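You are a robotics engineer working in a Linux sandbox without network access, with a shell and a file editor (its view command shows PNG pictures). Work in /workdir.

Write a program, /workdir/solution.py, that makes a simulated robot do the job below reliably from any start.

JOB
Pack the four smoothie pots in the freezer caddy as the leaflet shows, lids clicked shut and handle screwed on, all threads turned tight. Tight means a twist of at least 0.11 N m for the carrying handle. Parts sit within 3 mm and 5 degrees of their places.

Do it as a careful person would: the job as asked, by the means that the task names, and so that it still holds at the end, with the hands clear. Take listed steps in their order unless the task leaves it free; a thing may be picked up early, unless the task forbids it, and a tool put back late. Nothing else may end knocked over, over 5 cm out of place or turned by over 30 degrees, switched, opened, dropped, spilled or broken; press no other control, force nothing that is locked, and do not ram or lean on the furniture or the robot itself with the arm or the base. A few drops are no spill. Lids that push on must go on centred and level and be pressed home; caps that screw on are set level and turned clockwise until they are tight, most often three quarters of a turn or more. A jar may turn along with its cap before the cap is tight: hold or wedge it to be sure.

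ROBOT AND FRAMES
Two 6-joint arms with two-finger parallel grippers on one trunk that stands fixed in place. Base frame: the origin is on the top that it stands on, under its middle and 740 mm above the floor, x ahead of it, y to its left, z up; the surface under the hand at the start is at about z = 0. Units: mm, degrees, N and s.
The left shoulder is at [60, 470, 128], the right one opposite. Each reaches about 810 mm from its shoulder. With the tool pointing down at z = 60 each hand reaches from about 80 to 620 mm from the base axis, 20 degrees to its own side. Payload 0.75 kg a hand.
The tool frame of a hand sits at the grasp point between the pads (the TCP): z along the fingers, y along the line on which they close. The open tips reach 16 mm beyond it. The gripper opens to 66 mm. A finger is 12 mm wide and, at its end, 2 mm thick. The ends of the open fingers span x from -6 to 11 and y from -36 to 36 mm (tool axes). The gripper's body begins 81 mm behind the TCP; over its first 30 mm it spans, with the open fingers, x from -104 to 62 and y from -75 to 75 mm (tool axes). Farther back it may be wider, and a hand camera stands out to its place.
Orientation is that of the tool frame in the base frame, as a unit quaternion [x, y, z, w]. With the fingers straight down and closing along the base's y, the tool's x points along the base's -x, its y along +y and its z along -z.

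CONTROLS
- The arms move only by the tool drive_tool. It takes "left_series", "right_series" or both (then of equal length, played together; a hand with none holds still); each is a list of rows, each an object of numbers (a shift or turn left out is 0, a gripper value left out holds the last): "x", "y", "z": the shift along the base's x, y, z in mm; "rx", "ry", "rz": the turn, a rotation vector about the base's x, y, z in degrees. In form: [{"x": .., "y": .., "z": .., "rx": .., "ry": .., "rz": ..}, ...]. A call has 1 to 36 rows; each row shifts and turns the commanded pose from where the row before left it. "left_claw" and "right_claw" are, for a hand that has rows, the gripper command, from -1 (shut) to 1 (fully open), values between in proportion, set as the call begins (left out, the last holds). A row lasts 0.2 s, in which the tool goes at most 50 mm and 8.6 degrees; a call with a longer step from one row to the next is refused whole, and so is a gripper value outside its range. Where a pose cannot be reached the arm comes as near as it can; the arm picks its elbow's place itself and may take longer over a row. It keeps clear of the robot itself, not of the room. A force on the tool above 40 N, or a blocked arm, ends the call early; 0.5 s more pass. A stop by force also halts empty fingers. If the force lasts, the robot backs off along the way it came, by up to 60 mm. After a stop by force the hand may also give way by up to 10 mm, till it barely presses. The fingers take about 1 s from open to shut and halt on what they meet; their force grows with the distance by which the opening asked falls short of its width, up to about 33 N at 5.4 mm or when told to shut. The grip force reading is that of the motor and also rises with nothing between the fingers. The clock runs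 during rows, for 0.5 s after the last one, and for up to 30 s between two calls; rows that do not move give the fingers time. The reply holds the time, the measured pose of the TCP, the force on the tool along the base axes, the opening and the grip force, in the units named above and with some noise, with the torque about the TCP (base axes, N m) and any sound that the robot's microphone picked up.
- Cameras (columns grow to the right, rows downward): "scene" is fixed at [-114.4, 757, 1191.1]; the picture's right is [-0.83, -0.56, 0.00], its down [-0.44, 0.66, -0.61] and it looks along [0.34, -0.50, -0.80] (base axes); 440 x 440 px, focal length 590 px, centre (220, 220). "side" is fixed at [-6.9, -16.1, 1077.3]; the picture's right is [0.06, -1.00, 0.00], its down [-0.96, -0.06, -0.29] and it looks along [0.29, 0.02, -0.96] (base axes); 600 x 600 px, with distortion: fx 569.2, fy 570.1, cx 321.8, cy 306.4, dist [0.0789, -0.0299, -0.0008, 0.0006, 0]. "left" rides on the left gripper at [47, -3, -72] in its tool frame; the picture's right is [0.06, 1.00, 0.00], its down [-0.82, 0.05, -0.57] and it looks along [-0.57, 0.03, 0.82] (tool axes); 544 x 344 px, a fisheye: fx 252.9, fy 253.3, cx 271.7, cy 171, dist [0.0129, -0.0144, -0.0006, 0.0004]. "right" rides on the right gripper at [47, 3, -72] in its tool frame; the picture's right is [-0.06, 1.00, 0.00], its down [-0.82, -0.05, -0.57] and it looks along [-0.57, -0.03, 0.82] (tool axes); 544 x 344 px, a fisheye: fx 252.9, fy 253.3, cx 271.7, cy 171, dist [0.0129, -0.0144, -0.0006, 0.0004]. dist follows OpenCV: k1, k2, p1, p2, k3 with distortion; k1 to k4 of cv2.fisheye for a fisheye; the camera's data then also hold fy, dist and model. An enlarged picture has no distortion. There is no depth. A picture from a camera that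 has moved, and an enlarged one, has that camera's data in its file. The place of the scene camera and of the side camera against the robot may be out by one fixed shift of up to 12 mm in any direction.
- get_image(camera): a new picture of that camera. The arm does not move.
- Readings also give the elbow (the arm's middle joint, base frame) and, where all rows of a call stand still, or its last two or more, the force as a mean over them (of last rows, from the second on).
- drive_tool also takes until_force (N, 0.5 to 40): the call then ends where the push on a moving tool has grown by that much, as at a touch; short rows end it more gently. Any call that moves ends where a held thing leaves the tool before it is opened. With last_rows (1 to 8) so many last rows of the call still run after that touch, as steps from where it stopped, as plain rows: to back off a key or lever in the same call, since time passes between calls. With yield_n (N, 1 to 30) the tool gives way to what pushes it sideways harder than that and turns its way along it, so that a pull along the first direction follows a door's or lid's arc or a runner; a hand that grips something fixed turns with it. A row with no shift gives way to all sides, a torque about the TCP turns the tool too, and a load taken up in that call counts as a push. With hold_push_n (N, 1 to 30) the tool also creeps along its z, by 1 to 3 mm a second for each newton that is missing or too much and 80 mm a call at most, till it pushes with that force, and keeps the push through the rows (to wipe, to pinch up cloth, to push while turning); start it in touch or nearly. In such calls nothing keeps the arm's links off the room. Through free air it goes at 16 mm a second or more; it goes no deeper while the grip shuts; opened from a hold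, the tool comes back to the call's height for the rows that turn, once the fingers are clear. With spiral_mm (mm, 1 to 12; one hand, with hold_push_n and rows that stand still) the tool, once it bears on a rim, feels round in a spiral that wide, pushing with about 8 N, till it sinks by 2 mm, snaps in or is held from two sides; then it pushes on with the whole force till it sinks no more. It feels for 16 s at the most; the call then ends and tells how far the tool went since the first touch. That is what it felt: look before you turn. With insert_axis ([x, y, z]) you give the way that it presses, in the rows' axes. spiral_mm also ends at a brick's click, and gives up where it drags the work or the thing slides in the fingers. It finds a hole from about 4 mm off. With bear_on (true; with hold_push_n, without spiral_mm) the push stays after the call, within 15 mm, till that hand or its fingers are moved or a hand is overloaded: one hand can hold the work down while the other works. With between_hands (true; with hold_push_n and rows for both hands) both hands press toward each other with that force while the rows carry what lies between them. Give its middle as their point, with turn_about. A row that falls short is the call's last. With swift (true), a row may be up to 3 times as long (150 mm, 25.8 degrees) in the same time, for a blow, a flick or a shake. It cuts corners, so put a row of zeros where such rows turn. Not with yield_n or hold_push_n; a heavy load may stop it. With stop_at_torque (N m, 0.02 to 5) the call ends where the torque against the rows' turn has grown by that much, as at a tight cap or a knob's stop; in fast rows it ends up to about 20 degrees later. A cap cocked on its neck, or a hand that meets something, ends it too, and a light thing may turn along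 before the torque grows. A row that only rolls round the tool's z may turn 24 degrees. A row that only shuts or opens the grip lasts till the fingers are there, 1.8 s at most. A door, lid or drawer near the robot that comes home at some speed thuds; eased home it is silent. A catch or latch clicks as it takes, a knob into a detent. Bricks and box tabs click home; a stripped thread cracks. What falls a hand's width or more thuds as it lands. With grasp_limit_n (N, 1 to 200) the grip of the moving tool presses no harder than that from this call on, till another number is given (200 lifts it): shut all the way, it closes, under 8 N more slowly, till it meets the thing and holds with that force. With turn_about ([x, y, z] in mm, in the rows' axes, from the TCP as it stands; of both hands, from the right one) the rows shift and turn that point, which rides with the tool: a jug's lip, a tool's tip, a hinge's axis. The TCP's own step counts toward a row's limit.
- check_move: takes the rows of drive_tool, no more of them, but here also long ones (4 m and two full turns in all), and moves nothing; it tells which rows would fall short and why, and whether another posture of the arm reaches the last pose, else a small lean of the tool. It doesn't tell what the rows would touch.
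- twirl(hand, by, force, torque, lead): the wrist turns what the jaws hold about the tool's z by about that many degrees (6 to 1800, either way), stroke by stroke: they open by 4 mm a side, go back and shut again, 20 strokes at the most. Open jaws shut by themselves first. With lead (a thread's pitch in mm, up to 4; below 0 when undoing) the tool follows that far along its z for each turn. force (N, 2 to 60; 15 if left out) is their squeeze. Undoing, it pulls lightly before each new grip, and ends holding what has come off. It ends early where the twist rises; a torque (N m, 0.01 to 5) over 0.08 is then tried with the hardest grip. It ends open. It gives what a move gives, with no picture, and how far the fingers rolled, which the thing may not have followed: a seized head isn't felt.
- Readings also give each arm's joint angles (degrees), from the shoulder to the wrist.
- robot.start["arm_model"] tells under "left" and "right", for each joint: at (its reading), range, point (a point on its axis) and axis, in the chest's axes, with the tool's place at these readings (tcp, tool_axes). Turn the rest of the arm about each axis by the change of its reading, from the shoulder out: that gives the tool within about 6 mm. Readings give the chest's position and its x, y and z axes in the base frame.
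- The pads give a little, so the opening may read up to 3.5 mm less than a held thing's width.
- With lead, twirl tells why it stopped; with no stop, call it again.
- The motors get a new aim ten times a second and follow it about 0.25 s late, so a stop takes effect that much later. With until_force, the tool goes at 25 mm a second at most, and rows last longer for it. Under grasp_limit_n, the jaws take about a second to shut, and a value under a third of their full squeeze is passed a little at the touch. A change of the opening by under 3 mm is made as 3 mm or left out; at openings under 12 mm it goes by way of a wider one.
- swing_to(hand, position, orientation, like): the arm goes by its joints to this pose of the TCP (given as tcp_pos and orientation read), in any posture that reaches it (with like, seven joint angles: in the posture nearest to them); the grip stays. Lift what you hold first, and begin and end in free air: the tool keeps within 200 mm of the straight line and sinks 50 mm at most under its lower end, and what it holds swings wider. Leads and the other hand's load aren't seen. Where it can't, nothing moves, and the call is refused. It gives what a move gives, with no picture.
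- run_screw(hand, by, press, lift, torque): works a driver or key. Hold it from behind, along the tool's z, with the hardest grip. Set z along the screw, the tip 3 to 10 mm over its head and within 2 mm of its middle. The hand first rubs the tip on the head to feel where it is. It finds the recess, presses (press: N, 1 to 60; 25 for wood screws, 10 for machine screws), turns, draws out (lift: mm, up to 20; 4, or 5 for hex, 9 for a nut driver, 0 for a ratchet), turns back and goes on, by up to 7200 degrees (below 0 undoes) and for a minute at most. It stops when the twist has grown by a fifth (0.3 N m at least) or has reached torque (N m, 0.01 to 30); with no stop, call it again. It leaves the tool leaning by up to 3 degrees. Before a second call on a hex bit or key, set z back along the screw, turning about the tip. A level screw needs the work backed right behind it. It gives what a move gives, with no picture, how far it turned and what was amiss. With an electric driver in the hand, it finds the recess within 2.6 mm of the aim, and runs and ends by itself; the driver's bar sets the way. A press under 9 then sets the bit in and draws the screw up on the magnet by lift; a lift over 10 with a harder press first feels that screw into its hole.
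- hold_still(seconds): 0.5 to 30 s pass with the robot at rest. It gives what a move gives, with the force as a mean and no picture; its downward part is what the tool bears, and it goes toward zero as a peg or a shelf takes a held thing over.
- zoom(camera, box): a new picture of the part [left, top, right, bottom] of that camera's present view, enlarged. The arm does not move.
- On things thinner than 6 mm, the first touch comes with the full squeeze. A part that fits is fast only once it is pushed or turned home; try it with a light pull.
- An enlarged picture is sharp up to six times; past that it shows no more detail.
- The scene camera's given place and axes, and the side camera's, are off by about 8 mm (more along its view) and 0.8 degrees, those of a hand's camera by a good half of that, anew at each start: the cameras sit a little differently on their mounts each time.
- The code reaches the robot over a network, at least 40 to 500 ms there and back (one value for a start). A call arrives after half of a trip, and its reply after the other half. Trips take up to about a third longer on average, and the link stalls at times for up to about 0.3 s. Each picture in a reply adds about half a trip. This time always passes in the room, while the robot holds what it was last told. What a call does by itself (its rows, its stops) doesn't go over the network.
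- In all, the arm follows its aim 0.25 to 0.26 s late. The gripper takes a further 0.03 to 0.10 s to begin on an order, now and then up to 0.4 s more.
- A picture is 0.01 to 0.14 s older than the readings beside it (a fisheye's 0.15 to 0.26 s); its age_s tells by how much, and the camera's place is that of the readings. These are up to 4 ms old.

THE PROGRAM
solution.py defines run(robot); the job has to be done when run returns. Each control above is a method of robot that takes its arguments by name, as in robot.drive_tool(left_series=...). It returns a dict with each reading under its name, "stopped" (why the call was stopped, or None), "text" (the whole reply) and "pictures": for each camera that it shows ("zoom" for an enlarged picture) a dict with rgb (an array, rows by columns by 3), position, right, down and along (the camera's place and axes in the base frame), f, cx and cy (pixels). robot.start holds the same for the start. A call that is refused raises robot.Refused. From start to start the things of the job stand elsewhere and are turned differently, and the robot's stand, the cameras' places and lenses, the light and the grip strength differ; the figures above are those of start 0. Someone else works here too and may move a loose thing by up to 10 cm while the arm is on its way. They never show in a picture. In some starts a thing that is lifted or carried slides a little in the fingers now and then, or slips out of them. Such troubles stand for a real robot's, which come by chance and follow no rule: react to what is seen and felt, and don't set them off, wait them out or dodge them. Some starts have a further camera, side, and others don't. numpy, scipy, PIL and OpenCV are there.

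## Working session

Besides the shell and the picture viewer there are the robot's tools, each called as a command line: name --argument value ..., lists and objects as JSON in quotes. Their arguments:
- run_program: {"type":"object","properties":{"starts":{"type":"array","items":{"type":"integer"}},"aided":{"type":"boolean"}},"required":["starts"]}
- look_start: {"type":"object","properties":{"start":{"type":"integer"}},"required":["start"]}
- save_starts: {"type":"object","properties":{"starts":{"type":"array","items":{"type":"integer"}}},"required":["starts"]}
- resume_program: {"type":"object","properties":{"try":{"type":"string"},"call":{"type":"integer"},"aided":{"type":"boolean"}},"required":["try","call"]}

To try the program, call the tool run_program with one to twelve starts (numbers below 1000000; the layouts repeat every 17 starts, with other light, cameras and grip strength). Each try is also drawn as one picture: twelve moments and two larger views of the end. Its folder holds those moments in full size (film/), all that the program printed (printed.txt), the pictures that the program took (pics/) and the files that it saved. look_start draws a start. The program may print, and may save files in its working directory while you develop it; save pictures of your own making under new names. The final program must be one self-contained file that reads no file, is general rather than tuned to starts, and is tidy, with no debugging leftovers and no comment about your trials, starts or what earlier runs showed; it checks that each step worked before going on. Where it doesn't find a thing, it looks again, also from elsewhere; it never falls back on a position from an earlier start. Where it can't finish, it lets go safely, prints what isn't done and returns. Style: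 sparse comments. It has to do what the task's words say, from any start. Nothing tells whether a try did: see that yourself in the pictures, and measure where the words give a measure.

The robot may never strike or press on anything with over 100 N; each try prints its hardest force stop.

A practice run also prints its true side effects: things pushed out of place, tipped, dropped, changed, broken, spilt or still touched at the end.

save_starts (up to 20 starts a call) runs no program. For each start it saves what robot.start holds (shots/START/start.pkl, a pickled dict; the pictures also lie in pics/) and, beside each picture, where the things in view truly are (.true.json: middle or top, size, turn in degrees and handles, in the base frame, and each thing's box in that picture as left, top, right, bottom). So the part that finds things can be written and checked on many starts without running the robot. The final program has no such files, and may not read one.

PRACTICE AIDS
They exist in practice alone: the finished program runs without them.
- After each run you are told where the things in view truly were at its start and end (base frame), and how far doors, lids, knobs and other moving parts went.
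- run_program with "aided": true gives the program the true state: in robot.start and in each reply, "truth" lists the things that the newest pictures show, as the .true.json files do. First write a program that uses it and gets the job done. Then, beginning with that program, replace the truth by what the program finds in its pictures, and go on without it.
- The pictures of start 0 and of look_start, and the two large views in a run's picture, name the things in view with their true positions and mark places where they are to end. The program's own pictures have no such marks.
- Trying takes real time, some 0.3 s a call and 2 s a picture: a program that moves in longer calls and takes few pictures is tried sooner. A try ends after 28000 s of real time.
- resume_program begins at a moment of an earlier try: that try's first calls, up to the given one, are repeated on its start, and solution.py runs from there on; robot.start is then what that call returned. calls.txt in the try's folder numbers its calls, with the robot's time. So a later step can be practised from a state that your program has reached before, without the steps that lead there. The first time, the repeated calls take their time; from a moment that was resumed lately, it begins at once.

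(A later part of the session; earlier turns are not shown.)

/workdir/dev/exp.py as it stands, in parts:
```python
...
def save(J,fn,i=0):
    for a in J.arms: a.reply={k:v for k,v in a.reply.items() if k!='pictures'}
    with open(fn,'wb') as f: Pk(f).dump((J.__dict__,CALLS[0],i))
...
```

```bash
cd /workdir; cat src/k_job.py
```

```text
# ---------------------------------------------------------------- the job

LID_SHUT = 75.0
HANDLE_SEATED = 85.4
TIGHT = 0.26  # N m as read, which includes about 0.06 of the wrist's friction
STROKE_END = 150.0
TRIES = 8
NUDGES = 9


class Job(Placer):
    """The leaflet's steps, each with its check."""

    def __init__(self, robot):
        super().__init__(robot)
        self.doubts = []

    def put_pot(self, pot, well):
        arm, target = self.fetch(pot, self.seat(well, WELL_FLOOR + POT.half), well)
        goal = self.hover(arm, target, DECK + 3)
        for _ in range(4):
            if self.sink(arm, target, goal):
                return self.let_go(arm, OPEN)
            arm.go(self.raised(arm, arm.pose, goal[2, 3] + 27), 4)
            goal = self.line_up(arm, target, 25, 0.6, 1.5)
        raise Trouble("the pot does not enter its well")

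    def sink(self, arm, target, goal):
        """Lowers a pot into its well; tells whether it went down without catching."""
        for height in (19, 14):
            arm.settle(moved(goal, UP * height), 0.8, 1.5, 3)
        height = (arm.pose - self.sight(arm, target))[2, 3]
        log("  pot down", height, difference(goal, arm.pose))  #dev
        if height > 17:
            return False
        # From here on the well guides the pot.
        goal = moved(arm.pose, -UP * height)
        arm.settle(moved(goal, UP * 8), 1.2, 1.5, 2)
        log("  pot down", 8, difference(goal, arm.pose))  #dev
        if (arm.pose - goal)[2, 3] > 11.5:
            return False
        arm.settle(moved(goal, UP * 1.5), 1.2, 1.5, 2)
        log("  pot down", 1.5, difference(goal, arm.pose))  #dev
        arm.go(moved(goal, -UP * 0.5), 3)
        return True

    def pot_is_in(self, pot, well):
        off = self.seated(pot, self.seat(well, WELL_FLOOR + POT.half), (1, 1, 1, 1, 1, 1))
        if off is None or norm(off[:3, 3]) > 3 or tilt_of(off) > 3:
            return False
        self.centres[well].append(WELLS[well] + np.clip(0.75 * off[:2, 3], -1, 1))
        return True

    def put_filling(self, thing, well):
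        """The fingers don't fit into the pot: they lower the part as far as they can and let it go there."""
        arm, target = self.fetch(thing, self.seat(well, RIM + 3), well)
        goal = self.hover(arm, target, RIM + 4, 1.2)
        width = 2 * thing.kind.radius + 2.5
        fingers = carry(inverse(thing.held), np.r_[finger_end(width, -1), finger_end(width, 1)])
        lower = target[2, 3] - RIM - 1.5 + fingers[norm(fingers[:, :2]) > POT_INSIDE - 0.8, 2].min()
        target[2, 3] -= lower
        arm.go(moved(goal, UP * (2.5 - lower)), 5)
        arm.settle(moved(goal, -UP * lower), 0.5, 0.9, 4, 0.25)
        self.line_up(arm, target, 0, 0.6, 1.1, 0.4)
        arm.load, thing.pose, thing.held = None, arm.pose @ thing.held, None
        arm.jaws(width)
        arm.jaws(arm.width - 6)
        self.rise(arm, 25, 8)

    def filling_is_in(self, thing, well):
        """Looks for the part in its pot and nudges it till the stack is centred. A block slides with its fruit."""
        kind, fruit, stack = thing.kind, thing.kind is FRUIT[well], self.centres[well]
        seat = self.seat(well, POT_BED + kind.half + 2 * BLOCKS[well].half * fruit)
        pushed = None
        for count in range(NUDGES + 1):
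            off = self.seated(thing, seat, (5, 5, 0.3, 2, 2, 10), well)
            if off is None:
                return False
            at = (seat @ off)[:2, 3]
            layers = np.array(stack[2:] + [at])
            worst = norm(np.array(stack) - layers[:, None]).max()
            slip, shift = np.r_[layers[0] - at, 0], np.r_[np.mean(stack[:2], 0) - layers.mean(0), 0]
            log("  stack", round(worst, 1), np.array(stack[1:] + [at]).ravel() - np.tile(stack[0], len(stack)))  #dev
            if worst < min(1.9 + 0.15 * count, 2.5) or count == NUDGES:
                break
            in_vain, pushed = pushed is not None and (at - pushed[0]) @ pushed[1] < 0.7, None
            if norm(slip) > (1.2 if kind is STRAWBERRY else 2.2) or fruit and norm(shift) < 1:
                slip = slip * (abs(slip) == abs(slip).max()) if kind.square else slip
                if not in_vain and self.nudge(thing, well, slip, False):
                    pushed = at, unit(slip[:2])
                    continue
                # This makes room for the finger beside the fruit.
                shift = slip
            if not self.nudge(thing, well, shift, True):
                break
        if worst > 3 or tilt_of(off) > 5 or kind.square and abs(wrap(bearing(off[:3, 0]), 90)) > 5:
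            self.doubts.append("the %s is not within 3 mm and 5 degrees of its place" % kind.name)
        stack.append(at)
        return True

    def put_lid(self, lid, well):
        arm, target = self.fetch(lid, self.seat(well, LID_SHUT + 2.5, 1), well)
        for each in self.arms:
            each.sounds.clear()
        goal = self.hover(arm, target, RIM + 3)
        arm.go(goal, 4)
        self.let_go(arm, OPEN)

    def lid_is_on(self, lid, well):
        off = self.seated(lid, self.seat(well, LID_SHUT + 1, 1), (3, 3, 2, 5, 5, 1))
        return off is not None and norm(off[:2, 3]) < 2.5 and off[2, 3] < 3 and tilt_of(off) < 3.5

    def clicked(self):
        return any(re.search("snap|click", sound) for arm in self.arms for sound in arm.sounds)

    def press_lid(self, well):
        """Presses a lid home with the fingertips, harder and harder till it clicks."""
        lid = next(thing for thing in self.room.in_well(well) if thing.kind is LID)

        def poses():
            for arm, lean, yaw in product(self.arms, range(0, 41, 8), (0, -45, 45)):
                tool = arm.posed(carry(lid.pose, [0, 0, LID.half]), yaw, lean)
                tool[:3, 3] -= tool[:3, :3] @ [6.0 * (lean > 0), 0, TIP]
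                q = arm.solve(moved(tool, UP * 12))
                if q is not None and self.room.gap(carry(tool, hand_points(20)), self.room.in_well(well)) > 4:
                    yield lean / 10 + abs(yaw) / 90 + 1.5 * stretch(q) + 2 * (arm is not self.active), arm, tool

        strain, *choice = least(poses())
        if strain == np.inf:
            raise Trouble("no hand can reach the lid")
        arm, tool = choice
        self.travel(arm, self.raised(arm, tool, tool[2, 3] + 25), 20)
        arm.settle(moved(tool, UP * 6), 1.2, 2, 6)
        arm.go(tool, 3)
        q = arm.solve(tool)
        for force in (8, 13, 18, 23, 28, 33):
            arm.bear_down(q, force)
            log("  press", force, difference(arm.pose, tool)[:3], arm.force, arm.sounds)  #dev
            if self.clicked() or arm.force[2] > 35:
                break
        arm.go(moved(tool, UP * 15), 6)
        if not self.clicked():
            raise Trouble("the lid does not click shut")

    def put_handle(self, handle, well):
        """Lowers the handle onto the stud; where it only stands on the stud's top, feels for it a little aside."""
        arm, target = self.fetch(handle, self.seat(well, HANDLE_SEATED))
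        goal = self.hover(arm, target, STUD + 3.5)
        for x, y in ((0, 0), (-1.7, 0), (1.7, 0), (0, -1.7), (0, 1.7), (-3.2, 0), (3.2, 0)):
            aside = moved(goal, goal[:3, :2] @ (x, y))
            for height in (15, 11, 7, 4, 2):
                arm.settle(self.raised(arm, aside, aside[2, 3] + height), 0.8, 2, 4 if height == 15 else 2)
                log("  handle down", height, difference(aside, arm.pose), arm.force)  #dev
            goal = self.sight(arm, target)
            if (arm.pose - goal)[2, 3] < 7.5:
                self.stroke(arm)
                return self.let_go(arm, 54)
        raise Trouble("the handle does not go onto the stud")

    def handle_is_on(self, handle, well):
        off = self.seated(handle, self.seat(well, HANDLE_SEATED), (0.5, 0.5, 3, 1, 1, 1))
        return off is not None and norm(off[:2, 3]) < 2.5 and off[2, 3] < 6 and tilt_of(off) < 4

    def stroke(self, arm):
        """One clockwise stroke with a light push; tells whether the twist rose."""
        arm.bear_down(arm.q, 2)
        free = arm.roll(STROKE_END - arm.spin * arm.q[5], 4, stop_at_torque=0.1)
        log("  stroke", free, arm.q, arm.twist, arm.force, arm.pose[2, 3])  #dev
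        return not free

    def tighten(self, arm):
        """Creeps on till the twist has read tight twice; tells whether it did."""
        firm = 0
        for _ in range(14):
            arm.roll(2, 1, rest=3)
            log("  tighten", arm.q[5], arm.twist, arm.width)  #dev
            firm += arm.twist > TIGHT
            if firm == 2 or arm.twist > 1.4 * TIGHT:
                return True
        return False

    def screw_handle(self):
        handle = self.room.in_well("stud")[0]
        arm, held = handle.grip.arm, handle.grip.held

        def tool(spin):
            pose = arm.posed(self.room.caddy[:3, 3] + UP * handle.at[2], spin)
            return self.leaned(arm, pose @ frame(pos=-held[:3, 3]), handle.at + UP * 35, 4)

        self.travel(arm, self.raised(arm, tool(0), tool(0)[2, 3] + 45), 54)
        arm.go(moved(tool(0), UP * 3), 8)
        for _ in range(10):
            arm.go_joints(np.r_[arm.q[:5], -arm.spin * STROKE_END], 30)
            view = arm.look(box=LOAD_BOX)
            caddy = self.caddy_in(view)
            pose, share = fit(HANDLE, [view], caddy @ self.seat("stud", handle.at[2]), (0.3, 0.3, 2, 0.3, 0.3, 1))
            handle.pose = self.room.caddy @ inverse(caddy) @ pose
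            log("  handle", round(share, 2), (inverse(caddy) @ pose)[:3, 3], view=(HANDLE, pose, view))  #dev
            arm.settle(tool(STROKE_END), 0.8, 2, 6)
            arm.jaws(0, grasp_limit_n=HANDLE.force)
            if abs(arm.width + 1 - 2 * HANDLE.radius) > 4:
                raise Trouble("the handle is not between the fingers")
            tight = self.stroke(arm) and self.tighten(arm)
            arm.jaws(54)
            if tight:
                break
        self.rise(arm, 45, 8)
        if not tight or not self.handle_is_on(handle, "stud") or handle.at[2] > HANDLE_SEATED + 1.8:
            raise Trouble("the handle is not screwed down tight")

    def place(self, kind, well, put, check):
        """Brings a part of this kind to its place, unless a mishap has already left it there."""
        place = carry(self.room.caddy, self.seat(well, 0)[:3, 3])
        thing = min((thing for thing in self.room.things if thing.kind is kind and not thing.well),
                    key=lambda thing: norm((thing.at - place)[:2]))
        if not (norm((thing.at - place)[:2]) < 50 and check(thing, well)):
            put(thing, well)
            if not check(thing, well):
                raise Trouble("the %s is not in its place" % kind.name)
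        thing.well = well

    def steps(self):
        yield "calibrating the arms", self.calibrate
        yield "finding the parts", self.take_stock
        for well in WELLS:
            yield "pot in the %s well" % well, partial(self.place, POT, well, self.put_pot, self.pot_is_in)
        for well, kind in [*BLOCKS.items(), *FRUIT.items()]:
            yield "%s in its pot" % kind.name, partial(self.place, kind, well, self.put_filling, self.filling_is_in)
        for well in WELLS:
            yield "lid on the %s pot" % well, partial(self.place, LID, well, self.put_lid, self.lid_is_on)
            yield "that lid clicked shut", partial(self.press_lid, well)
        yield "handle on the stud", partial(self.place, HANDLE, "stud", self.put_handle, self.handle_is_on)
        yield "handle turned tight", self.screw_handle

    def recover(self):
        """Puts back what a hand still holds, and gets the hand clear."""
        arm = self.active
        if arm is None:
            return
        thing = arm.load
        arm.drive([STILL])
        if thing is not None:
            if abs(arm.width + 2 - thing.grip.width) < 6:
                self.rise(arm, 55, 8)
                self.set_down(arm, thing.origin)
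                return
            thing.assume(carry(arm.pose, thing.held[:3, 3])[:2])
            arm.load, thing.held = None, None
        elif arm.width > 8:
            arm.jaws(min(OPEN, arm.width + (12 if carry(arm.pose, PINCH)[2] < 60 or arm.pose[2, 3] > 110 else 0)))
        arm.unstick()
        self.rise(arm, 40, 10)

    def persist(self, step):
        """Does a step, trying again after a mishap."""
        for attempt in range(TRIES):
            try:
                if attempt:
                    self.recover()
                    if self.room.bare is not None:
                        self.check_caddy(self.active or self.arms[0])
                return step()
            except MISHAPS as trouble:
                log("TROUBLE", trouble if isinstance(trouble, Trouble) else __import__("traceback").format_exc())  #dev
                last = trouble
        raise last

    def stand_clear(self):
        for _ in range(3):
            try:
                if self.active is not None:
                    self.recover()
                    self.park(self.active)
                return
            except MISHAPS as trouble:
                print("While clearing the hands:", trouble)


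def run(robot):
    job = Job(robot)
    steps = list(job.steps())
    try:
        while steps:
            job.persist(steps[0][1])
            steps.pop(0)
    except MISHAPS as trouble:
        print("Stopped because %s. Not done: %s." % (trouble, "; ".join(name for name, _ in steps)))
    job.stand_clear()
    for doubt in job.doubts:
        print("Not right:", doubt)
    if not steps and not job.doubts:
        print("The caddy is packed.")
```

```bash
cd /workdir; python - <<'E'
from PIL import Image, ImageDraw
import glob,os
fs=['runs/047_start130/pics/%s.png'%n for n in ('271_zoom','274_zoom','277_zoom','279_zoom','282_right','286_right')]
W=600;H=500
cols=3
im=Image.new('RGB',(cols*W,((len(fs)+cols-1)//cols)*H))
d=ImageDraw.Draw(im)
for i,f in enumerate(fs):
    p=Image.open(f).convert('RGB'); s=min(W/p.width,H/p.height); p=p.resize((int(p.width*s),int(p.height*s)))
    im.paste(p,((i%cols)*W,(i//cols)*H)); d.text(((i%cols)*W+2,(i//cols)*H+2),os.path.basename(f),fill=(255,0,0))
im.save('/tmp/m.png')
E
cat src/e_fit.py
```

```text
# ---------------------------------------------------------------- measuring things

POT_INSIDE = 24.0
POT_RIMS = ((POT.radius, POT.half), (POT_INSIDE, POT.half), (POT_INSIDE, 2.5 - POT.half))
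HANDLE_RIMS = ((17.5, 47.5), (9.6, -34))
EDGE_WEIGHTS = {POT: (0.5, 0.5, 2), HANDLE: (0.7, 0.7, 1.5), LID: (1, 1, 1.2), BANANA: (1, 1, 1.2)}


def outside(uv, hulls):
    shown = np.ones(len(uv), bool)
    for hull in hulls:
        shown &= [cv2.pointPolygonTest(hull.astype(np.float32), tuple(map(float, p)), True) < -2 for p in uv]
    return shown


def outline(kind, pose, view):
    """Points of the part, in its own frame, that show as edges; their pixels and normals."""
    camera = inverse(view.pose) @ pose
    hulls, found = [], []
    for piece in kind.pieces:
        uv = view.pixels(carry(camera, piece))
        order = cv2.convexHull(uv.astype(np.float32), returnPoints=False)[:, 0]
        hulls.append((piece[order], uv[order]))
    for points, uv in hulls:
        sides = np.roll(uv, -1, 0) - uv
        ends = np.r_[0, np.cumsum(norm(sides) + 1e-9)]
        marks = (np.arange(64) + 0.5) / 64 * ends[-1]
        i = np.searchsorted(ends, marks) - 1
        share = ((marks - ends[i]) / np.diff(ends)[i])[:, None]
        points = points[i] * (1 - share) + np.roll(points, -1, 0)[i] * share
        at = view.pixels(carry(camera, points))
        normals = unit(np.c_[sides[i, 1], -sides[i, 0]])
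        normals *= np.sign(((at - uv.mean(0)) * normals).sum(1))[:, None]
        shown = outside(at, [other for _, other in hulls if other is not uv])
        found.append((points[shown], at[shown], normals[shown]))
    # A pot's rims show through it; from above, the glossy handle's stand out more than its outline.
    from_above = angle_between(view.pose[:3, 3] - pose[:3, 3], pose[:3, 2]) < 30
    for radius, z in POT_RIMS if kind is POT else HANDLE_RIMS if kind is HANDLE and from_above else ():
        points, away = circle(radius, z, 32), circle(1, 0, 32) @ pose[:3, :3].T
        at, normals = outward(view, carry(pose, points), np.cross(pose[:3, 2], away), away)
        shown = outside(at, [uv for piece, (_, uv) in zip(kind.pieces, hulls)
                             if piece[:, 2].min() > z - 1e-6 and kind is HANDLE])
        found.append((points[shown], at[shown], normals[shown]))
    return [np.concatenate(part) for part in zip(*found)]


def edge_image(kind, view):
    """The picture as this kind's edges show best in it."""
    weights = EDGE_WEIGHTS.get(kind, (1, 1, 0.5))
    if weights not in view.weighted:
        view.weighted[weights] = cv2.GaussianBlur(view.tones * np.float32(weights), (0, 0), 0.9)
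    return view.weighted[weights]


def scale_at(view, point):
    """Pixels to a millimetre."""
    return view.data["f"] / norm(point - view.pose[:3, 3])


def slide(kind, view, pose, reach):
    """Shifts the part across the line of sight, by up to reach mm, to where its outline suits best."""
    _, uv, normals = outline(kind, pose, view)
    scale, sight = scale_at(view, pose[:3, 3]), unit(pose[:3, 3] - view.pose[:3, 3])
    steps, change = slopes(edge_image(kind, view), view.free, uv, normals, 1.6 * reach * scale, max(0.9, 0.2 * scale))
    change = ndimage.gaussian_filter1d(change / (change + (0.008 if kind is POT else 0.02)), 0.8 * scale, axis=1)
    across = swing(view.pose[:3, 2], sight) @ view.pose[:3, :2]
    shifts = ground((0, 0), reach, 0.5, 0)[..., :2].reshape(-1, 2)
    in_picture = view.project(pose[:3, 3] + across.T) - view.project(pose[:3, 3])
    cells = np.clip(((shifts @ in_picture @ normals.T - steps[0]) * 2).round().astype(int), 0, len(steps) - 1)
    suits = change[np.arange(len(uv)), cells].mean(1) - 0.02 * (norm(shifts) / reach) ** 2
    return moved(pose, across @ shifts[suits.argmax()]), suits.max()


def fit(kind, views, pose, spread=(10, 10, 10, 20, 20, 20), axes=np.eye(3), reaches=(1.6, 1.2, 0.8, 0.5), first=None):
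    """The part's pose as the views show it, and the share of its outline that agrees.

    spread tells how far the pose may be from the first, in mm and degrees along and about the axes.
    """
    images, first = [edge_image(kind, view) for view in views], pose if first is None else first
    for reach in reaches:
        matches, count = [], 0
        for view, image in zip(views, images):
            points, uv, normals = outline(kind, pose, view)
            scale = scale_at(view, pose[:3, 3])
            edge, good = find_edges(image, view.free, uv, normals, max(reach * scale, 2),
                                    0.003 if kind is POT else 0.008, max(0.9, reach * scale / 8))
            count += (sample(view.free, uv[None]) > 0.99).sum()
            matches.append((view, points[good], edge[good], normals[good] / scale))
        if sum(len(m[1]) for m in matches) < 15:
            return first, 0.0

        def misfit(v):
            trial = moved(pose, v[:3], v[3:])
            return np.concatenate([((view.project(carry(trial, points)) - edge) * normals).sum(1)
                                   for view, points, edge, normals in matches])

        v = np.zeros(6)
        jac = np.array([misfit(0.05 * e) - misfit(v) for e in np.eye(6)]).T / 0.05
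        hold = np.kron(np.eye(2), axes.T) / np.array(spread)[:, None]
        start, drift = misfit(v), hold @ difference(pose, first)
        for soft in reach * np.array([1, 0.6, 0.4, 0.3, 0.25, 0.25]):
            weight = 1 / (1 + ((start + jac @ v) / soft) ** 2) / (0.3 + 0.25 * reach) ** 2
            v = -np.linalg.solve(jac.T * weight @ jac + hold.T @ hold, jac.T * weight @ start + hold.T @ drift)
        gaps, pose = misfit(v), moved(pose, v[:3], v[3:])
    return pose, float(np.exp(-0.5 * (gaps / kind.rough) ** 2).sum() / max(count, 30))


def rested(kind, rot, place, floor):
    """The pose of a part that is turned like this and touches a floor at this height."""
    return frame(rot, (*place[:2], floor - (kind.cloud @ rot[2]).min()))


def tilt_of(pose):
    return angle_between(pose[:3, 2], UP)


def flipped(pose):
    return pose @ frame(turn([180, 0, 0]))


def toppled(kind, pose):
    """Where a part comes to rest that is let go on its edge."""
    if tilt_of(pose) > np.degrees(np.arctan2(kind.radius, kind.half)):
        return pose
    foot = min(carry(pose, kind.cloud), key=lambda point: point[2])
    return frame(swing(pose[:3, 2], UP), foot) @ frame(pos=-foot) @ pose


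def seed_misfit(view, pose):
    """The share of a strawberry's near side that is bare on the flank, or seeded on the cut end."""
    flank = np.concatenate([circle(radius, z, 24) for radius, z in ((13.4, -2), (12.4, 1), (10.9, 4), (9.1, 7))])
    cut = np.concatenate([circle(radius, -13.5, 24) for radius in (4, 8)])
    points = carry(pose, np.r_[flank, cut])
    normals = np.r_[unit(flank + 6 * UP), np.tile(-UP, (len(cut), 1))] @ pose[:3, :3].T
    facing = (normals * unit(view.pose[:3, 3] - points)).sum(1)
    scale, uv = scale_at(view, pose[:3, 3]), view.project(points[None])
    yellowness = cv2.GaussianBlur(-view.tones[..., 0] - view.tones[..., 1], (0, 0), 0.15 * scale)
    seeds = cv2.morphologyEx(yellowness, cv2.MORPH_TOPHAT, np.ones((int(2.2 * scale),) * 2, np.uint8)) > 0.45
    apart = sample(cv2.distanceTransform((~seeds).astype(np.uint8), cv2.DIST_L2, 3), uv)[0] / scale
    wrong = np.r_[apart[:len(flank)] > 3.8, apart[len(flank):] < 2.8]
    weight = np.maximum(facing - 0.15, 0) * sample(view.free, uv)[0]
    return wrong @ weight / (weight.sum() + 1)


def agreement(kind, views, pose):
    """The share of the outline that agrees when each view may be a little off, and the colour inside it."""
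    shares = []
    for view in views:
        own, share = fit(kind, [view], pose, (0.15, 0.15, 0.15, 0.3, 0.3, 0.3), reaches=(1, 0.5))
        if kind.colour:
            inner = np.concatenate([piece.mean(0) + 0.75 * (piece - piece.mean(0)) for piece in kind.pieces])
            uv = view.project(carry(own, inner[None]))
            washed_out = (sample(view.rgb, uv).min(-1) > 225) * (kind in (LID, BANANA))
            like = np.maximum(likeness(kind, sample(view.tones, uv)), washed_out)[sample(view.free, uv) > 0.99]
            share *= len(like) and min(1.0, 3 * float(np.percentile(like, 75)))
        shares.append(share * max(1 - 2 * seed_misfit(view, own), 0) if kind is STRAWBERRY else share)
    return float(np.mean(shares))


def top_end(kind, views, pose):
    """1 or -1 for the end that has a slice's seeds or a lid's closed top; 0 if neither end shows."""
    axis = pose[:3, 2]
    facing, end, view = max(((end * axis @ unit(view.pose[:3, 3] - pose[:3, 3] - end * kind.half * axis), end, view)
                             for view in views for end in (1, -1)), key=lambda item: item[0])
    if facing < (0.4 if kind is LID else 0.25):
        return 0
    radii = np.arange(23, 27.6, 0.5) if kind is LID else np.arange(5.5, 9, 0.25)
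    uv = view.project(carry(pose, [circle(radius, end * kind.half, 180) for radius in radii]))
    grey = sample(cv2.blur(view.rgb[..., 1].astype(np.float32), (3, 3) if kind is LID else (1, 1)), uv)
    if kind is LID:
        return end if np.median(np.ptp(grey, axis=0) / (grey.max(0) + 1)) < 0.13 else -end
    specks = grey.min(0) < 0.85 * ndimage.grey_closing(grey.min(0), 15, mode="wrap")
    return end if specks.mean() > 0.1 else -end


def milkiness(view, pose):
    """How much milkier a standing pot's upper end is than the wall beside it: much, if it is upside down."""
    ring = circle(1, 0, 72)
    arc = ring[ring @ unit(carry(inverse(pose), view.pose[:3, 3]) * [1, 1, 0]) > 0.6]
    arcs = carry(pose, [arc * radius + UP * POT.half for radius in (21, 29.5)])
    inner, outer = sample(view.tones, view.project(arcs))
    return np.median((inner - outer) @ [-1, 2, 3.3])


def handle_guesses(view, place, base):
    grid = ground(place, 120, 2, base + 18)
    blue = likeness(HANDLE, sample(view.tones, view.project(grid))) * sample(view.free, view.project(grid)) > 0.4
    labels, count = ndimage.label(ndimage.binary_closing(blue, iterations=2))
    if not count:
        return []
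    points = grid[labels == 1 + np.bincount(labels.ravel())[1:].argmax()]
    way = np.linalg.svd(points - points.mean(0), full_matrices=False)[2][0]
    along = (points - points.mean(0)) @ way
    middle = points.mean(0) + way * (along.min() + along.max()) / 2
    return [rested(HANDLE, yawed(bearing(way) + flip) @ turn([0, tilt, 0]), middle, base + floor)
            for flip in (0, 180) for tilt, floor in ((85, 0), (85, 8), (78, 0), (72, 0), (92, 0))]


def edge_field(view, blur):
    """The direction of faint edges, as a vector with twice their angle."""
    gy, gx = np.gradient(cv2.GaussianBlur(edge_image(POT, view), (0, 0), view.data["f"] / 600), axis=(0, 1))
    power = (gx * gx + gy * gy).sum(2)
    weight = view.free / (power + 0.002 ** 2) / (1 + (cv2.dilate(power, np.ones((7, 7), np.uint8)) / 0.09 ** 2) ** 2)
    field = np.stack([(gy * gy - gx * gx).sum(2) * weight, -2 * (gx * gy).sum(2) * weight], -1)
    return cv2.GaussianBlur(field, (0, 0), blur)


def pot_score(view, field, places, axes):
    """How well the edges run along the two ends and sides of pots with these middles and axes."""
    curves = [np.r_[ring, ring[:1]] for ring in (circle(25.6, z, 18) for z in (-29, 30.5))]
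    curves += [block([x], [0], np.linspace(-30, 30, 8)) for x in (-26, 26)]
    firsts = np.flatnonzero(np.concatenate([np.arange(len(curve))[::-1] for curve in curves]))
    axes, places = axes @ view.pose[:3, :3], carry(inverse(view.pose), places)
    sides = unit(np.cross(axes, places))
    frames = np.stack([sides, np.cross(axes, sides), axes], 1)
    uv = view.pixels(np.float32(places[:, None] + np.concatenate(curves) @ frames))
    steps = uv[:, firsts + 1] - uv[:, firsts]
    seen, dx, dy, length = sample(field, uv[:, firsts] + steps / 2), steps[..., 0], steps[..., 1], norm(steps) + 1e-3
    return ((seen[..., 0] * (dx * dx - dy * dy) + seen[..., 1] * 2 * dx * dy) / length).sum(1) / length.sum(1)


def spot_pots(views, centre, half, floors, tilts, keep_out=None):
    """Tries many poses of a pot and refines the best; gives poses and their scores, best first."""
    rng, count = np.random.default_rng(0), int(min(0.4 * half * half * len(floors) * len(tilts), 3e6))
    tilt, way = np.radians(rng.choice(tilts, count)), rng.uniform(0, 2 * np.pi, count)
    axes = np.c_[np.sin(tilt) * np.cos(way), np.sin(tilt) * np.sin(way), np.cos(tilt)]
    places = np.c_[centre[:2] + rng.uniform(-half, half, (count, 2)),
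                   rng.choice(floors, count) + POT.radius * np.sin(tilt) + POT.half * np.cos(tilt)]
    for blur in (2, 1.3, 0.9, 0.6):
        if blur < 2:
            places, axes = (np.r_[v, np.repeat(v, 200, 0) + rng.normal(0, spread * blur, (200 * len(v), 3))]
                            for v, spread in ((places, 1.3), (axes, 0.05)))
        axes, total, weight = unit(axes), np.zeros(len(axes)), np.zeros(len(axes))
        allowed = True if keep_out is None else ~keep_out(places)
        for view in views:
            field = edge_field(view, blur * view.data["f"] / (view.pose[2, 3] - 10))
            steep = unit(view.pose[:3, 3] - places)[:, 2] ** 4
            inside = (abs(view.project(places) / view.rgb.shape[1::-1] - 0.5) < 0.45).all(1)
            near = np.flatnonzero((steep > 0.15) & inside & allowed)
            for part in np.array_split(near, len(near) // 20000 + 1) if len(near) else ():
                total[part] += steep[part] * pot_score(view, field, places[part], axes[part])
                weight[part] += steep[part]
        score, kept = total / (weight + 0.2), []
        for i in np.argsort(-score)[:20000]:
            if len(kept) < 100 and (norm(places[kept] - places[i]) + 20 * norm(axes[kept] - axes[i]) > 8).all():
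                kept.append(i)
        places, axes, score = places[kept], axes[kept], score[kept]
    return [(frame(swing(UP, axis), place), s) for place, axis, s in zip(places, axes, score)]


def pot_guesses(views, place, floors):
    """Poses of a pot: upright on a floor, and any way up."""
    yield [rested(POT, np.eye(3), place, floor) for floor in floors or (DECK, WELL_FLOOR)]
    poses = [pose for pose, _ in spot_pots(views, place, 18, floors or range(14, 44, 2), range(0, 91, 5))[:3]]
    yield poses
    yield [flipped(pose) for pose in poses]


def resting_guesses(kind, view, place, floors):
    """Poses of a part on a floor: upright, tilted and lying."""
    spins = range(0, 90, 15) if kind.square else (0,)
    upright = [rested(kind, yawed(spin), place, floor) for spin in spins for floor in floors]
    if kind is HANDLE:
        return upright, handle_guesses(view, place, floors[0])
    tilts = (10, 22, 36) if kind is LID else (14, 28)
    tilted = [rested(kind, turn(yawed(way)[0] * tilt) @ yawed(spin), place, floor)
              for floor, way, tilt, spin in product(floors, range(0, 360, 45), tilts, spins[::2])]
    lying = [rested(kind, yawed(way) @ turn([0, 127 if kind is STRAWBERRY else 90, 0]), place, floor)
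             for way in range(0, 360 if kind is STRAWBERRY else 180, 15) for floor in floors if not kind.square]
    return upright, tilted, lying


def free_guesses(kind, place):
    """Poses of a part with its middle at this place, more and more tilted."""
    bands = ((0, 20), (40, 60), (80, 100, 125)[:3 if kind in (STRAWBERRY, HANDLE) else 1])
    return [[frame(turn(yawed(way)[0] * tilt) @ yawed(spin), place) for tilt in tilts
             for way in range(0, 360, 24 if tilt else 360) for spin in range(0, 90, 22 if kind.square else 90)]
            for tilts in bands[:2 if kind.square else 3]]


def crossed(kind, view, other, pose):
    """The pose, moved along one view's line of sight to where the other view shows the part."""
    ray = unit(pose[:3, 3] - view.pose[:3, 3])
    seen = slide(kind, other, pose, 10)[0][:3, 3]
    both = np.c_[ray, unit(seen - other.pose[:3, 3])]
    return moved(pose, ray * np.clip(np.linalg.lstsq(both, seen - pose[:3, 3], rcond=None)[0][0], -25, 25))


def locate(kind, views, place, floors):
    """The pose of a loose part near this place, however it lies, and how well that agrees.

    With no floors given, the part may rest on anything.
    """
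    if kind is POT:
        groups = pot_guesses(views, place, floors)
    else:
        groups = resting_guesses(kind, views[0], place, floors) if floors else free_guesses(kind, place)
    results, reaches = [(0.0, frame(pos=place))], (4, 3, 2) if kind is HANDLE else (1.6, 1.2)
    for guesses in groups:
        for pose, _ in sorted((slide(kind, views[0], guess, 8) for guess in guesses), key=lambda r: -r[1])[:4]:
            pose = fit(kind, views[:1], pose, (4, 4, 3, 8, 8, 10), reaches=reaches)[0]
            for pose in [pose] + [crossed(kind, views[0], other, pose) for other in views[1:2]]:
                if len(views) > 1:
                    pose = fit(kind, views, pose, reaches=(2.5, 1.6))[0]
                pose = fit(kind, views, pose)[0]
                afloat = abs(carry(pose, kind.cloud)[:, 2].min() - floors).min() if floors else 0
                results.append((agreement(kind, views, pose) - min(0.04 * max(afloat - 4, 0), 0.2), pose))
                if results[-1][0] > 0.8:
                    break
        if max(r[0] for r in results) > 0.8 and kind is not STRAWBERRY:
            break
    share, pose = max(results, key=lambda r: r[0])
    return pose, share
```

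View /tmp/m.png

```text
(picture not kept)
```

```bash
cd /workdir; cat src/f_room.py; cat dev/exp.py; cat dev/off.py
```

```text
# ---------------------------------------------------------------- room to move

LEAFLET_HALF, LEAFLET_TOP, LEAFLET_SLOPE = 208.0, 275.0, 0.44
BOARD = 8.0
MIDDLE, SPAN, CELL = np.array([280.0, 0.0]), 630.0, 2.5
STAND = [(0, 0, 50, 130), (-30, 0, 45, 900)] + [(60, y, *size) for y in (-470, 470) for size in ((112, 6), (73, 175))]


def spot_leaflet(views):
    """The middle of the leaflet's lower edge, from where pale paper meets the wooden top."""
    rim = np.r_[block([0], np.linspace(-200, 200, 30), [0]),
                [(LEAFLET_SLOPE * z, y, z) for y in (-LEAFLET_HALF, LEAFLET_HALF) for z in range(10, 110, 12)]]
    inward = np.r_[np.tile([3, 0, 7], (30, 1)), np.tile([0, 7, 0], (9, 1)), np.tile([0, -7, 0], (9, 1))]
    places = block(np.arange(380, 600, 4), np.arange(-130, 131, 6), [0])
    total, weight = 0, 0
    for view in views:
        tone, free = view.tones, view.free
        pale = np.clip(1.5 - (tone[..., 0] - tone[..., 1]) / 0.15, 0, 1) * (view.rgb.max(2) > 90)
        inner, outer = (view.project(places[:, None] + rim + way * inward) for way in (1, -1))
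        seen = sample(free, inner) * sample(free, outer) / norm(places[:, None] + rim - view.pose[:3, 3]) ** 2
        total = total + seen * (sample(pale.astype(np.float32), inner) - sample(pale.astype(np.float32), outer))
        weight = weight + seen
    score = (total / (weight + 4e-6)).mean(1)
    return places[score.argmax()], score.max()


def bare_top(views):
    """A map of where the wooden top shows, free of the tray and the board."""
    grid = ground(MIDDLE, SPAN, CELL, 0)
    warmth = np.zeros(grid.shape[:2], np.float32)
    for view in views:
        uv = view.project(grid)
        tone = cv2.blur(sample(view.tones, uv), (2, 2))
        near = (norm(grid[..., :2] - view.pose[:2, 3]) < 1.2 * view.pose[2, 3]) & (sample(view.free, uv) > 0.99)
        warmth = np.maximum(warmth, near * np.minimum(tone[..., 0], -tone[..., 1]))
    return ndimage.binary_opening(warmth > 0.55 * np.median(warmth[warmth > 0.08]), iterations=2)


@lru_cache
def hand_points(width):
    """Points over the fingers, the gripper's body and the wrist, in the tool frame."""
    points = []
    for side in (-1, 1):
        rings = finger_points(width, side).reshape(4, 2, 2, 3)
        rings = np.concatenate([rings, rings.mean(1, keepdims=True)], 1).reshape(4, 6, 3)
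        points += [(a + t * (b - a)) for a, b in zip(rings, rings[1:]) for t in np.arange(6) / 6]
    body = block(np.linspace(-104, 62, 9), np.linspace(-75, 75, 8), [-81, -125])
    return np.concatenate(points + [body, block([-45, 45], [-45, 45], [-180, -235])])


class Thing:
    """A part: where it is, how it sits in a hand, and which well it has gone to."""

    def __init__(self, kind, place):
        self.kind, self.well = kind, None
        self.held = self.gripped = self.grip = self.origin = None
        self.share, self.tried, self.missed, self.unreached = 0.0, [], [], []
        self.assume(place)

    def assume(self, place):
        """Takes the thing to be at about this place; on the top, if no height is given."""
        self.pose = frame(pos=(*place, 20 if self.kind is HANDLE else 6 + self.kind.half)[:3])
        self.measured = False

    @property
    def at(self):
        return self.pose[:3, 3]

    @property
    def cloud(self):
        return carry(self.pose, self.kind.cloud)

    def columns(self):
        """Upright columns (x, y, radius, top) that hold the thing."""
        axis, half, radius = self.pose[:3, 2], self.kind.half, self.kind.radius * (1.3 if self.kind.square else 1)
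        if self.kind is HANDLE and not self.measured:
            return [(*self.at[:2], 30, 110), (*self.at[:2], 100, 45)]
        ends = [self.at + axis * half * t for t in ((1,) if axis[2] > 0.999 else (-1, -0.5, 0, 0.5, 1))]
        return [(*end[:2], radius, end[2] + radius * norm(axis[:2])) for end in ends]


class Room:
    """What stands where."""

    def __init__(self):
        self.caddy, self.things, self.bare = None, [], None
        self.leaflet, self.leaflet_half = np.array([435.0, 0, 0]), LEAFLET_HALF + 70

    def set_caddy(self, pose):
        pose = frame(yawed(bearing(pose[:3, 0])), pose[:3, 3] * [1, 1, 0])
        for thing in self.things:
            if thing.well:
                thing.pose = pose @ inverse(self.caddy) @ thing.pose
        self.caddy = pose

    def on_caddy(self, points, margin=0):
        return abs(carry(inverse(self.caddy), points)[..., :2]).max(-1) < 95 + margin

    def in_well(self, well):
        return [thing for thing in self.things if thing.well == well]

    def gap(self, points, but=()):
        """How far these points stay from all things; below 0 where they are in one."""
        columns = np.array(STAND + [c for thing in self.things if thing not in but for c in thing.columns()])
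        beside = norm(points[:, None, :2] - columns[:, :2]) - columns[:, 2]
        gaps = [np.maximum(beside, points[:, 2:] - columns[:, 3]).min()]
        local = points - self.leaflet
        front = (LEAFLET_SLOPE * local[:, 2] - local[:, 0]) / np.hypot(1, LEAFLET_SLOPE) - 4
        gaps.append(np.max([front, abs(local[:, 1]) - self.leaflet_half - 8, local[:, 2] - LEAFLET_TOP - 15], 0).min())
        if self.caddy is not None:
            local = carry(inverse(self.caddy), points)
            gaps.append(np.maximum(abs(local[:, :2]).max(1) - 95, local[:, 2] - DECK).min())
            gaps.append(np.maximum(norm(local[:, :2]) - 6, local[:, 2] - STUD).min())
        return min(gaps)

    def floor(self, points):
        """The height of the top, or of the tray or board, under these points."""
        cells = np.clip(((points[:, :2] - MIDDLE + SPAN) / CELL).round().astype(int), 0, len(self.bare) - 1)
        return np.where(self.bare[cells[:, 0], cells[:, 1]], 0.0, BOARD)

    def off_limits(self, points):
        """Where no loose part is looked for."""
        x, y = points[..., 0], points[..., 1]
        out = (x < -90) | (x > 700) | (abs(y) > 640) | (np.hypot(x, y) < 55) | (np.hypot(x - 60, abs(y) - 470) < 100)
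        return out | (x > self.leaflet[0] - 8) & (abs(y - self.leaflet[1]) < self.leaflet_half + 5)

    def clearings(self, but):
        """Places on the bare top with room round them for setting a part down."""
        places = block(np.arange(70, 561, 35), np.arange(-490, 491, 35), [0])
        return [place for place in places[~self.off_limits(places)]
                if not self.floor(place + np.r_[circle(40, 0, 16), circle(20, 0, 8)]).any()
                and self.gap(place[None], [but]) > 55]
import sys
sys.path.insert(0,'/workdir/dev')
from vis import *
out=open('out.txt','w'); os.makedirs('v',exist_ok=True); N=[0]; TR=[]; CALLS=[0]; T0=time.time()
TRUTH=[None]
def truth_rel(thing,seat):
    T=TRUTH[0]
    if not T: return ()
    cad=[t for t in T if 'caddy' in t['name']]
    if not cad: return ()
    c=frame(yawed(cad[0]['yaw']),[*cad[0]['centre'][:2],0]); n=thing.kind.name
    K=[carry(inverse(c),t['centre'])-seat[:3,3] for t in T if (t['name']=='freezer pot' if n=='pot' else n in t['name'])]
    K=[k for k in K if norm(k[:2])<30]
    return ('TRUE',K[0]) if K else ()
def P(*a,view=None,truth=None):
    if truth: a=a+truth_rel(*truth)
    if view is not None:
        N[0]+=1; a=a+('#%d'%N[0],); k,p,v=view
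        cv2.imwrite('v/%03d.jpg'%N[0],draw(k,p,v,None) if k is not None else v.rgb[...,::-1])
        cv2.imwrite('v/%03d.png'%N[0],v.rgb[...,::-1])
        d=vd(v); d['data']={a:b for a,b in d['data'].items() if a!='rgb'}; pickle.dump((k and k.name,p,d),open('v/%03d.pkl'%N[0],'wb'))
    print('%4d'%CALLS[0],*a,file=out,flush=True)
C.log=P
tf=open('trace.txt','w')
def tr(a,begin,goal,aim,heading): print(a.side[0],*np.r_[begin,goal,aim,a.q,heading,a.reply[a.side+'_contact_force']].round(3),file=tf,flush=True)
C.trace=tr
class Counted:
    def __init__(s,r,base=0): s.r=r; s.start=r.start; s.Refused=r.Refused; CALLS[0]=base
    def __getattr__(s,n):
        f=getattr(s.r,n)
        def g(**k):
            CALLS[0]+=1; r=f(**k)
            if n in('zoom','get_image'): TRUTH[0]=r.get('truth')
            ex=[l for l in r['text'].split('\n') if l.strip() and not any(w in l for w in('stops so far','clock','left_','right_','chest','joints allow','icture','truth'))]
            if ex and n not in('zoom','get_image'): P('   text',n,ex)
            return r
        return g
import io,traceback
class Pk(pickle.Pickler):
    def persistent_id(s,o): return o.name if isinstance(o,Kind) else 'ROBOT' if isinstance(o,Counted) else None
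def save(J,fn,i=0):
    for a in J.arms: a.reply={k:v for k,v in a.reply.items() if k!='pictures'}
    with open(fn,'wb') as f: Pk(f).dump((J.__dict__,CALLS[0],i))
def restore(robot,fn):
    R=Counted(robot)
    class U(pickle.Unpickler):
        def persistent_load(s,n): return R if n=='ROBOT' else KINDS[n]
    J=Job.__new__(Job); d,CALLS[0],i=U(open(fn,'rb')).load(); J.__dict__.update(d); return J,i
def play(robot,fn=None,stop=99):
    J,i0=restore(robot,fn) if fn else (Job(Counted(robot)),0)
    try:
        for i,(name,f) in enumerate(J.steps()):
            if i<i0: continue
            if i>=stop: break
            P('=== STEP',i,name,'t=%.0f'%max(a.reply.get('clock',0) for a in J.arms),'real %.0f'%(time.time()-T0)); save(J,'s%02d.pkl'%i,i); J.persist(f)
        if stop==99: J.stand_clear()
    except SystemExit: pass
    except Exception as e: P('FAILED',traceback.format_exc())
    save(J,'end.pkl',i); P('end',J.doubts); return J
def upgrade(J):
    for a in J.arms: a.left_over=getattr(a,"left_over",STILL)
    for t in J.room.things:
        if not hasattr(t,"missed"): t.missed=[]
        if not hasattr(t,"unreached"): t.unreached=[]
    for w,c in J.centres.items():
        if not isinstance(c,list):
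            J.centres[w]=[np.array(WELLS.get(w,(0,0)),float)]+[c]*any(t.kind is POT for t in J.room.in_well(w))+[(inverse(J.room.caddy)@t.pose)[:2,3] for t in J.room.in_well(w) if t.kind in BLOCKS.values()]
    return J
_restore=restore
def restore(robot,fn):
    J,i=_restore(robot,fn); return upgrade(J),i
def inject(J,p,seed,kinds=None):
    """practice only: lets things fall over the caddy"""
    rng=np.random.default_rng(seed); orig=Arm.drive; plan={}
    def drive(self,rows,claw=None,**o):
        t=self.load
        if t is not None and t not in plan: plan[t]=rng.uniform(-25,110) if rng.random()<p and (kinds is None or t.kind in kinds) else None
        if t is not None and plan[t] is not None and not o:
            at=carry(self.pose,t.held[:3,3]); P_=at+np.cumsum(np.array(rows)[:,:3],0)
            depth=95-abs(carry(inverse(J.room.caddy),P_)[:,:2]).max(1)
            run=np.cumsum(norm(np.array(rows)[:,:2])*(depth>-25))-25
            if run[-1]>-10 and depth[-1]>20:
                f=np.linspace(0,len(rows),len(rows)*20+1); r=np.interp(f,np.arange(len(rows)+1),np.r_[-25,run]); k=f[min(np.searchsorted(r,min(plan[t],run[-1]-.01)),len(f)-1)]
                plan[t]=None; i=min(int(k),len(rows)-1)
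                orig(self,list(rows[:i])+[np.array(rows[i])*(k-i)]+[STILL],claw)
                w=self.width; orig(self,[STILL],min(66,w+8)); P('INJECTED',t.kind.name,carry(inverse(J.room.caddy),carry(self.pose,t.held[:3,3])))
                orig(self,[STILL]*3,0); self.aim=None
                raise Trouble('injected slip')
        return orig(self,rows,claw,**o)
    Arm.drive=drive
def stress(robot,p,seed,kinds=None,stop=99,fn=None):
    J,i0=restore(robot,fn) if fn else (Job(Counted(robot)),0); inject(J,p,seed,kinds); C.TRIES=3
    for i,(name,f) in enumerate(J.steps()):
        if i<i0: continue
        if i>=stop: break
        P('=== STEP',i,name,'t=%.0f'%max(a.reply.get('clock',0) for a in J.arms),'real %.0f'%(time.time()-T0)); save(J,'s%02d.pkl'%i,i)
        try: J.persist(f)
        except Trouble as e: P('FAILED',name,e); break
        except Exception as e: P('FAILED',traceback.format_exc()); break
    save(J,'end.pkl',i); P('end',J.doubts)
def mess(J,thing,stages):
    for i in range(stages):
        P('MESS',thing.kind.name,i)
        if not J.inspect(thing): J.search(thing)
        thing.pose=flipped(thing.pose)
        if tilt_of(thing.pose)<30: break
        fin=J.finishes(thing,J.seat('green',RIM+3),'green'); r=J.plan_relay(thing,fin)
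        if r[0]==np.inf: P('no relay'); return
        _,grip,pose,down=r; P('  relay',grip.arm.side,grip.lean,down[:3,3],tilt_of(down))
        J.pick(grip,thing,pose); J.set_down(grip.arm,down); thing.pose=flipped(toppled(thing.kind,down))
def messy(robot,what,stop=99):
    J=Job(Counted(robot)); J.persist(J.calibrate); J.persist(J.take_stock)
    for k,n,stages in what:
        try: mess(J,[t for t in J.room.things if t.kind is k][n],stages)
        except Trouble as e:
            P('TROUBLE in mess',e); J.recover()
    save(J,'m02.pkl',2); P('messed')
    for i,(name,f) in enumerate(J.steps()):
        if i<2: continue
        if i>=stop: break
        P('=== STEP',i,name,'t=%.0f'%max(a.reply.get('clock',0) for a in J.arms),'real %.0f'%(time.time()-T0)); save(J,'s%02d.pkl'%i,i)
        try: J.persist(f)
        except Trouble as e: P('FAILED',name,e); break
        except Exception as e: P('FAILED',traceback.format_exc()); break
    J.stand_clear(); save(J,'end.pkl',i); P('end',J.doubts)
def final_truth(J,tag):
    r=J.robot.get_image(camera='scene'); T=r.get('truth')
    if not T: return
    cad=[t for t in T if 'caddy' in t['name']]
    if not cad: return
    c=frame(yawed(cad[0]['yaw']),[*cad[0]['centre'][:2],0])
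    for t in T:
        at=carry(inverse(c),t['centre']); w=min(list(WELLS.items())+[('stud',(0,0))],key=lambda kv:norm(at[:2]-kv[1]))
        P(tag,t['name'].replace(' ','_'),w[0],*(at-(*w[1],0)).round(2),round(wrap(t['yaw']-cad[0]['yaw'],90),1),{k:v for k,v in t.items() if k not in('name','centre','yaw','box','size')})
def play2(robot):
    J=Job(Counted(robot))
    try:
        for i,(name,f) in enumerate(J.steps()):
            if i==14: final_truth(J,'MID')
            P('=== STEP',i,name,'t=%.0f'%max(a.reply.get('clock',0) for a in J.arms),'real %.0f'%(time.time()-T0)); save(J,'s%02d.pkl'%i,i); J.persist(f)
    except Exception as e: P('FAILED',traceback.format_exc())
    J.stand_clear(); final_truth(J,'FIN')
    save(J,'end.pkl',i); P('end',J.doubts); return J
import sys,os
sys.path.insert(0,'/workdir/dev'); os.makedirs('/tmp/off',exist_ok=True); os.chdir('/tmp/off')
from exp import *
class Fake:
    start=None; Refused=Exception
def st(run,name='end'):
    d=rd(run)
    return restore(Fake(),d+'/'+name+'.pkl')[0]
C.log=lambda *a,view=None,truth=None:print(*a)
def getv(run,n):
    d=rd(run)
    k,p,v=pickle.load(open(d+'/v/%03d.pkl'%n,'rb')); v['data']['rgb']=cv2.imread(d+'/v/%03d.png'%n)[...,::-1].copy()
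    return k and KINDS[k],p,dv(C,v)
def lines(run): return open(rd(run)+'/out.txt').read().split('\n')
def show(run,ns,cols=4,scale=.5,out='/tmp/m.png'):
    d=rd(run)
    ims=[]
    for n in ns:
        im=cv2.imread(d+'/v/%03d.jpg'%n); s=int(640*scale); im=cv2.resize(im,(s,s*im.shape[0]//im.shape[1]),interpolation=cv2.INTER_AREA)
        c=np.zeros((s,s,3),np.uint8); c[:im.shape[0]]=im[:s]; cv2.putText(c,str(n),(2,14),0,.5,(0,255,255)); ims.append(c)
    ims+=[ims[0]*0]*(-len(ims)%cols)
    cv2.imwrite(out,np.vstack([np.hstack(ims[i:i+cols]) for i in range(0,len(ims),cols)]))
def rd(run):
    if isinstance(run,tuple): return '/workdir/runs/%03d_start%d'%run
    return glob.glob('/workdir/runs/%03d_*'%run)[0]
def showm(items,cols=4,scale=.5,out='/tmp/m.png',ext='jpg'):
    ims=[]; s=int(640*scale)
    for run,n in items:
        im=cv2.imread(rd(run)+'/v/%03d.%s'%(n,ext)); im=cv2.resize(im,(s,s*im.shape[0]//im.shape[1]),interpolation=cv2.INTER_AREA)
        c=np.zeros((s,s,3),np.uint8); c[:im.shape[0]]=im[:s]; cv2.putText(c,'%s #%d'%(run,n),(2,14),0,.5,(0,255,255)); ims.append(c)
    ims+=[ims[0]*0]*(-len(ims)%cols)
    cv2.imwrite(out,np.vstack([np.hstack(ims[i:i+cols]) for i in range(0,len(ims),cols)]))
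```

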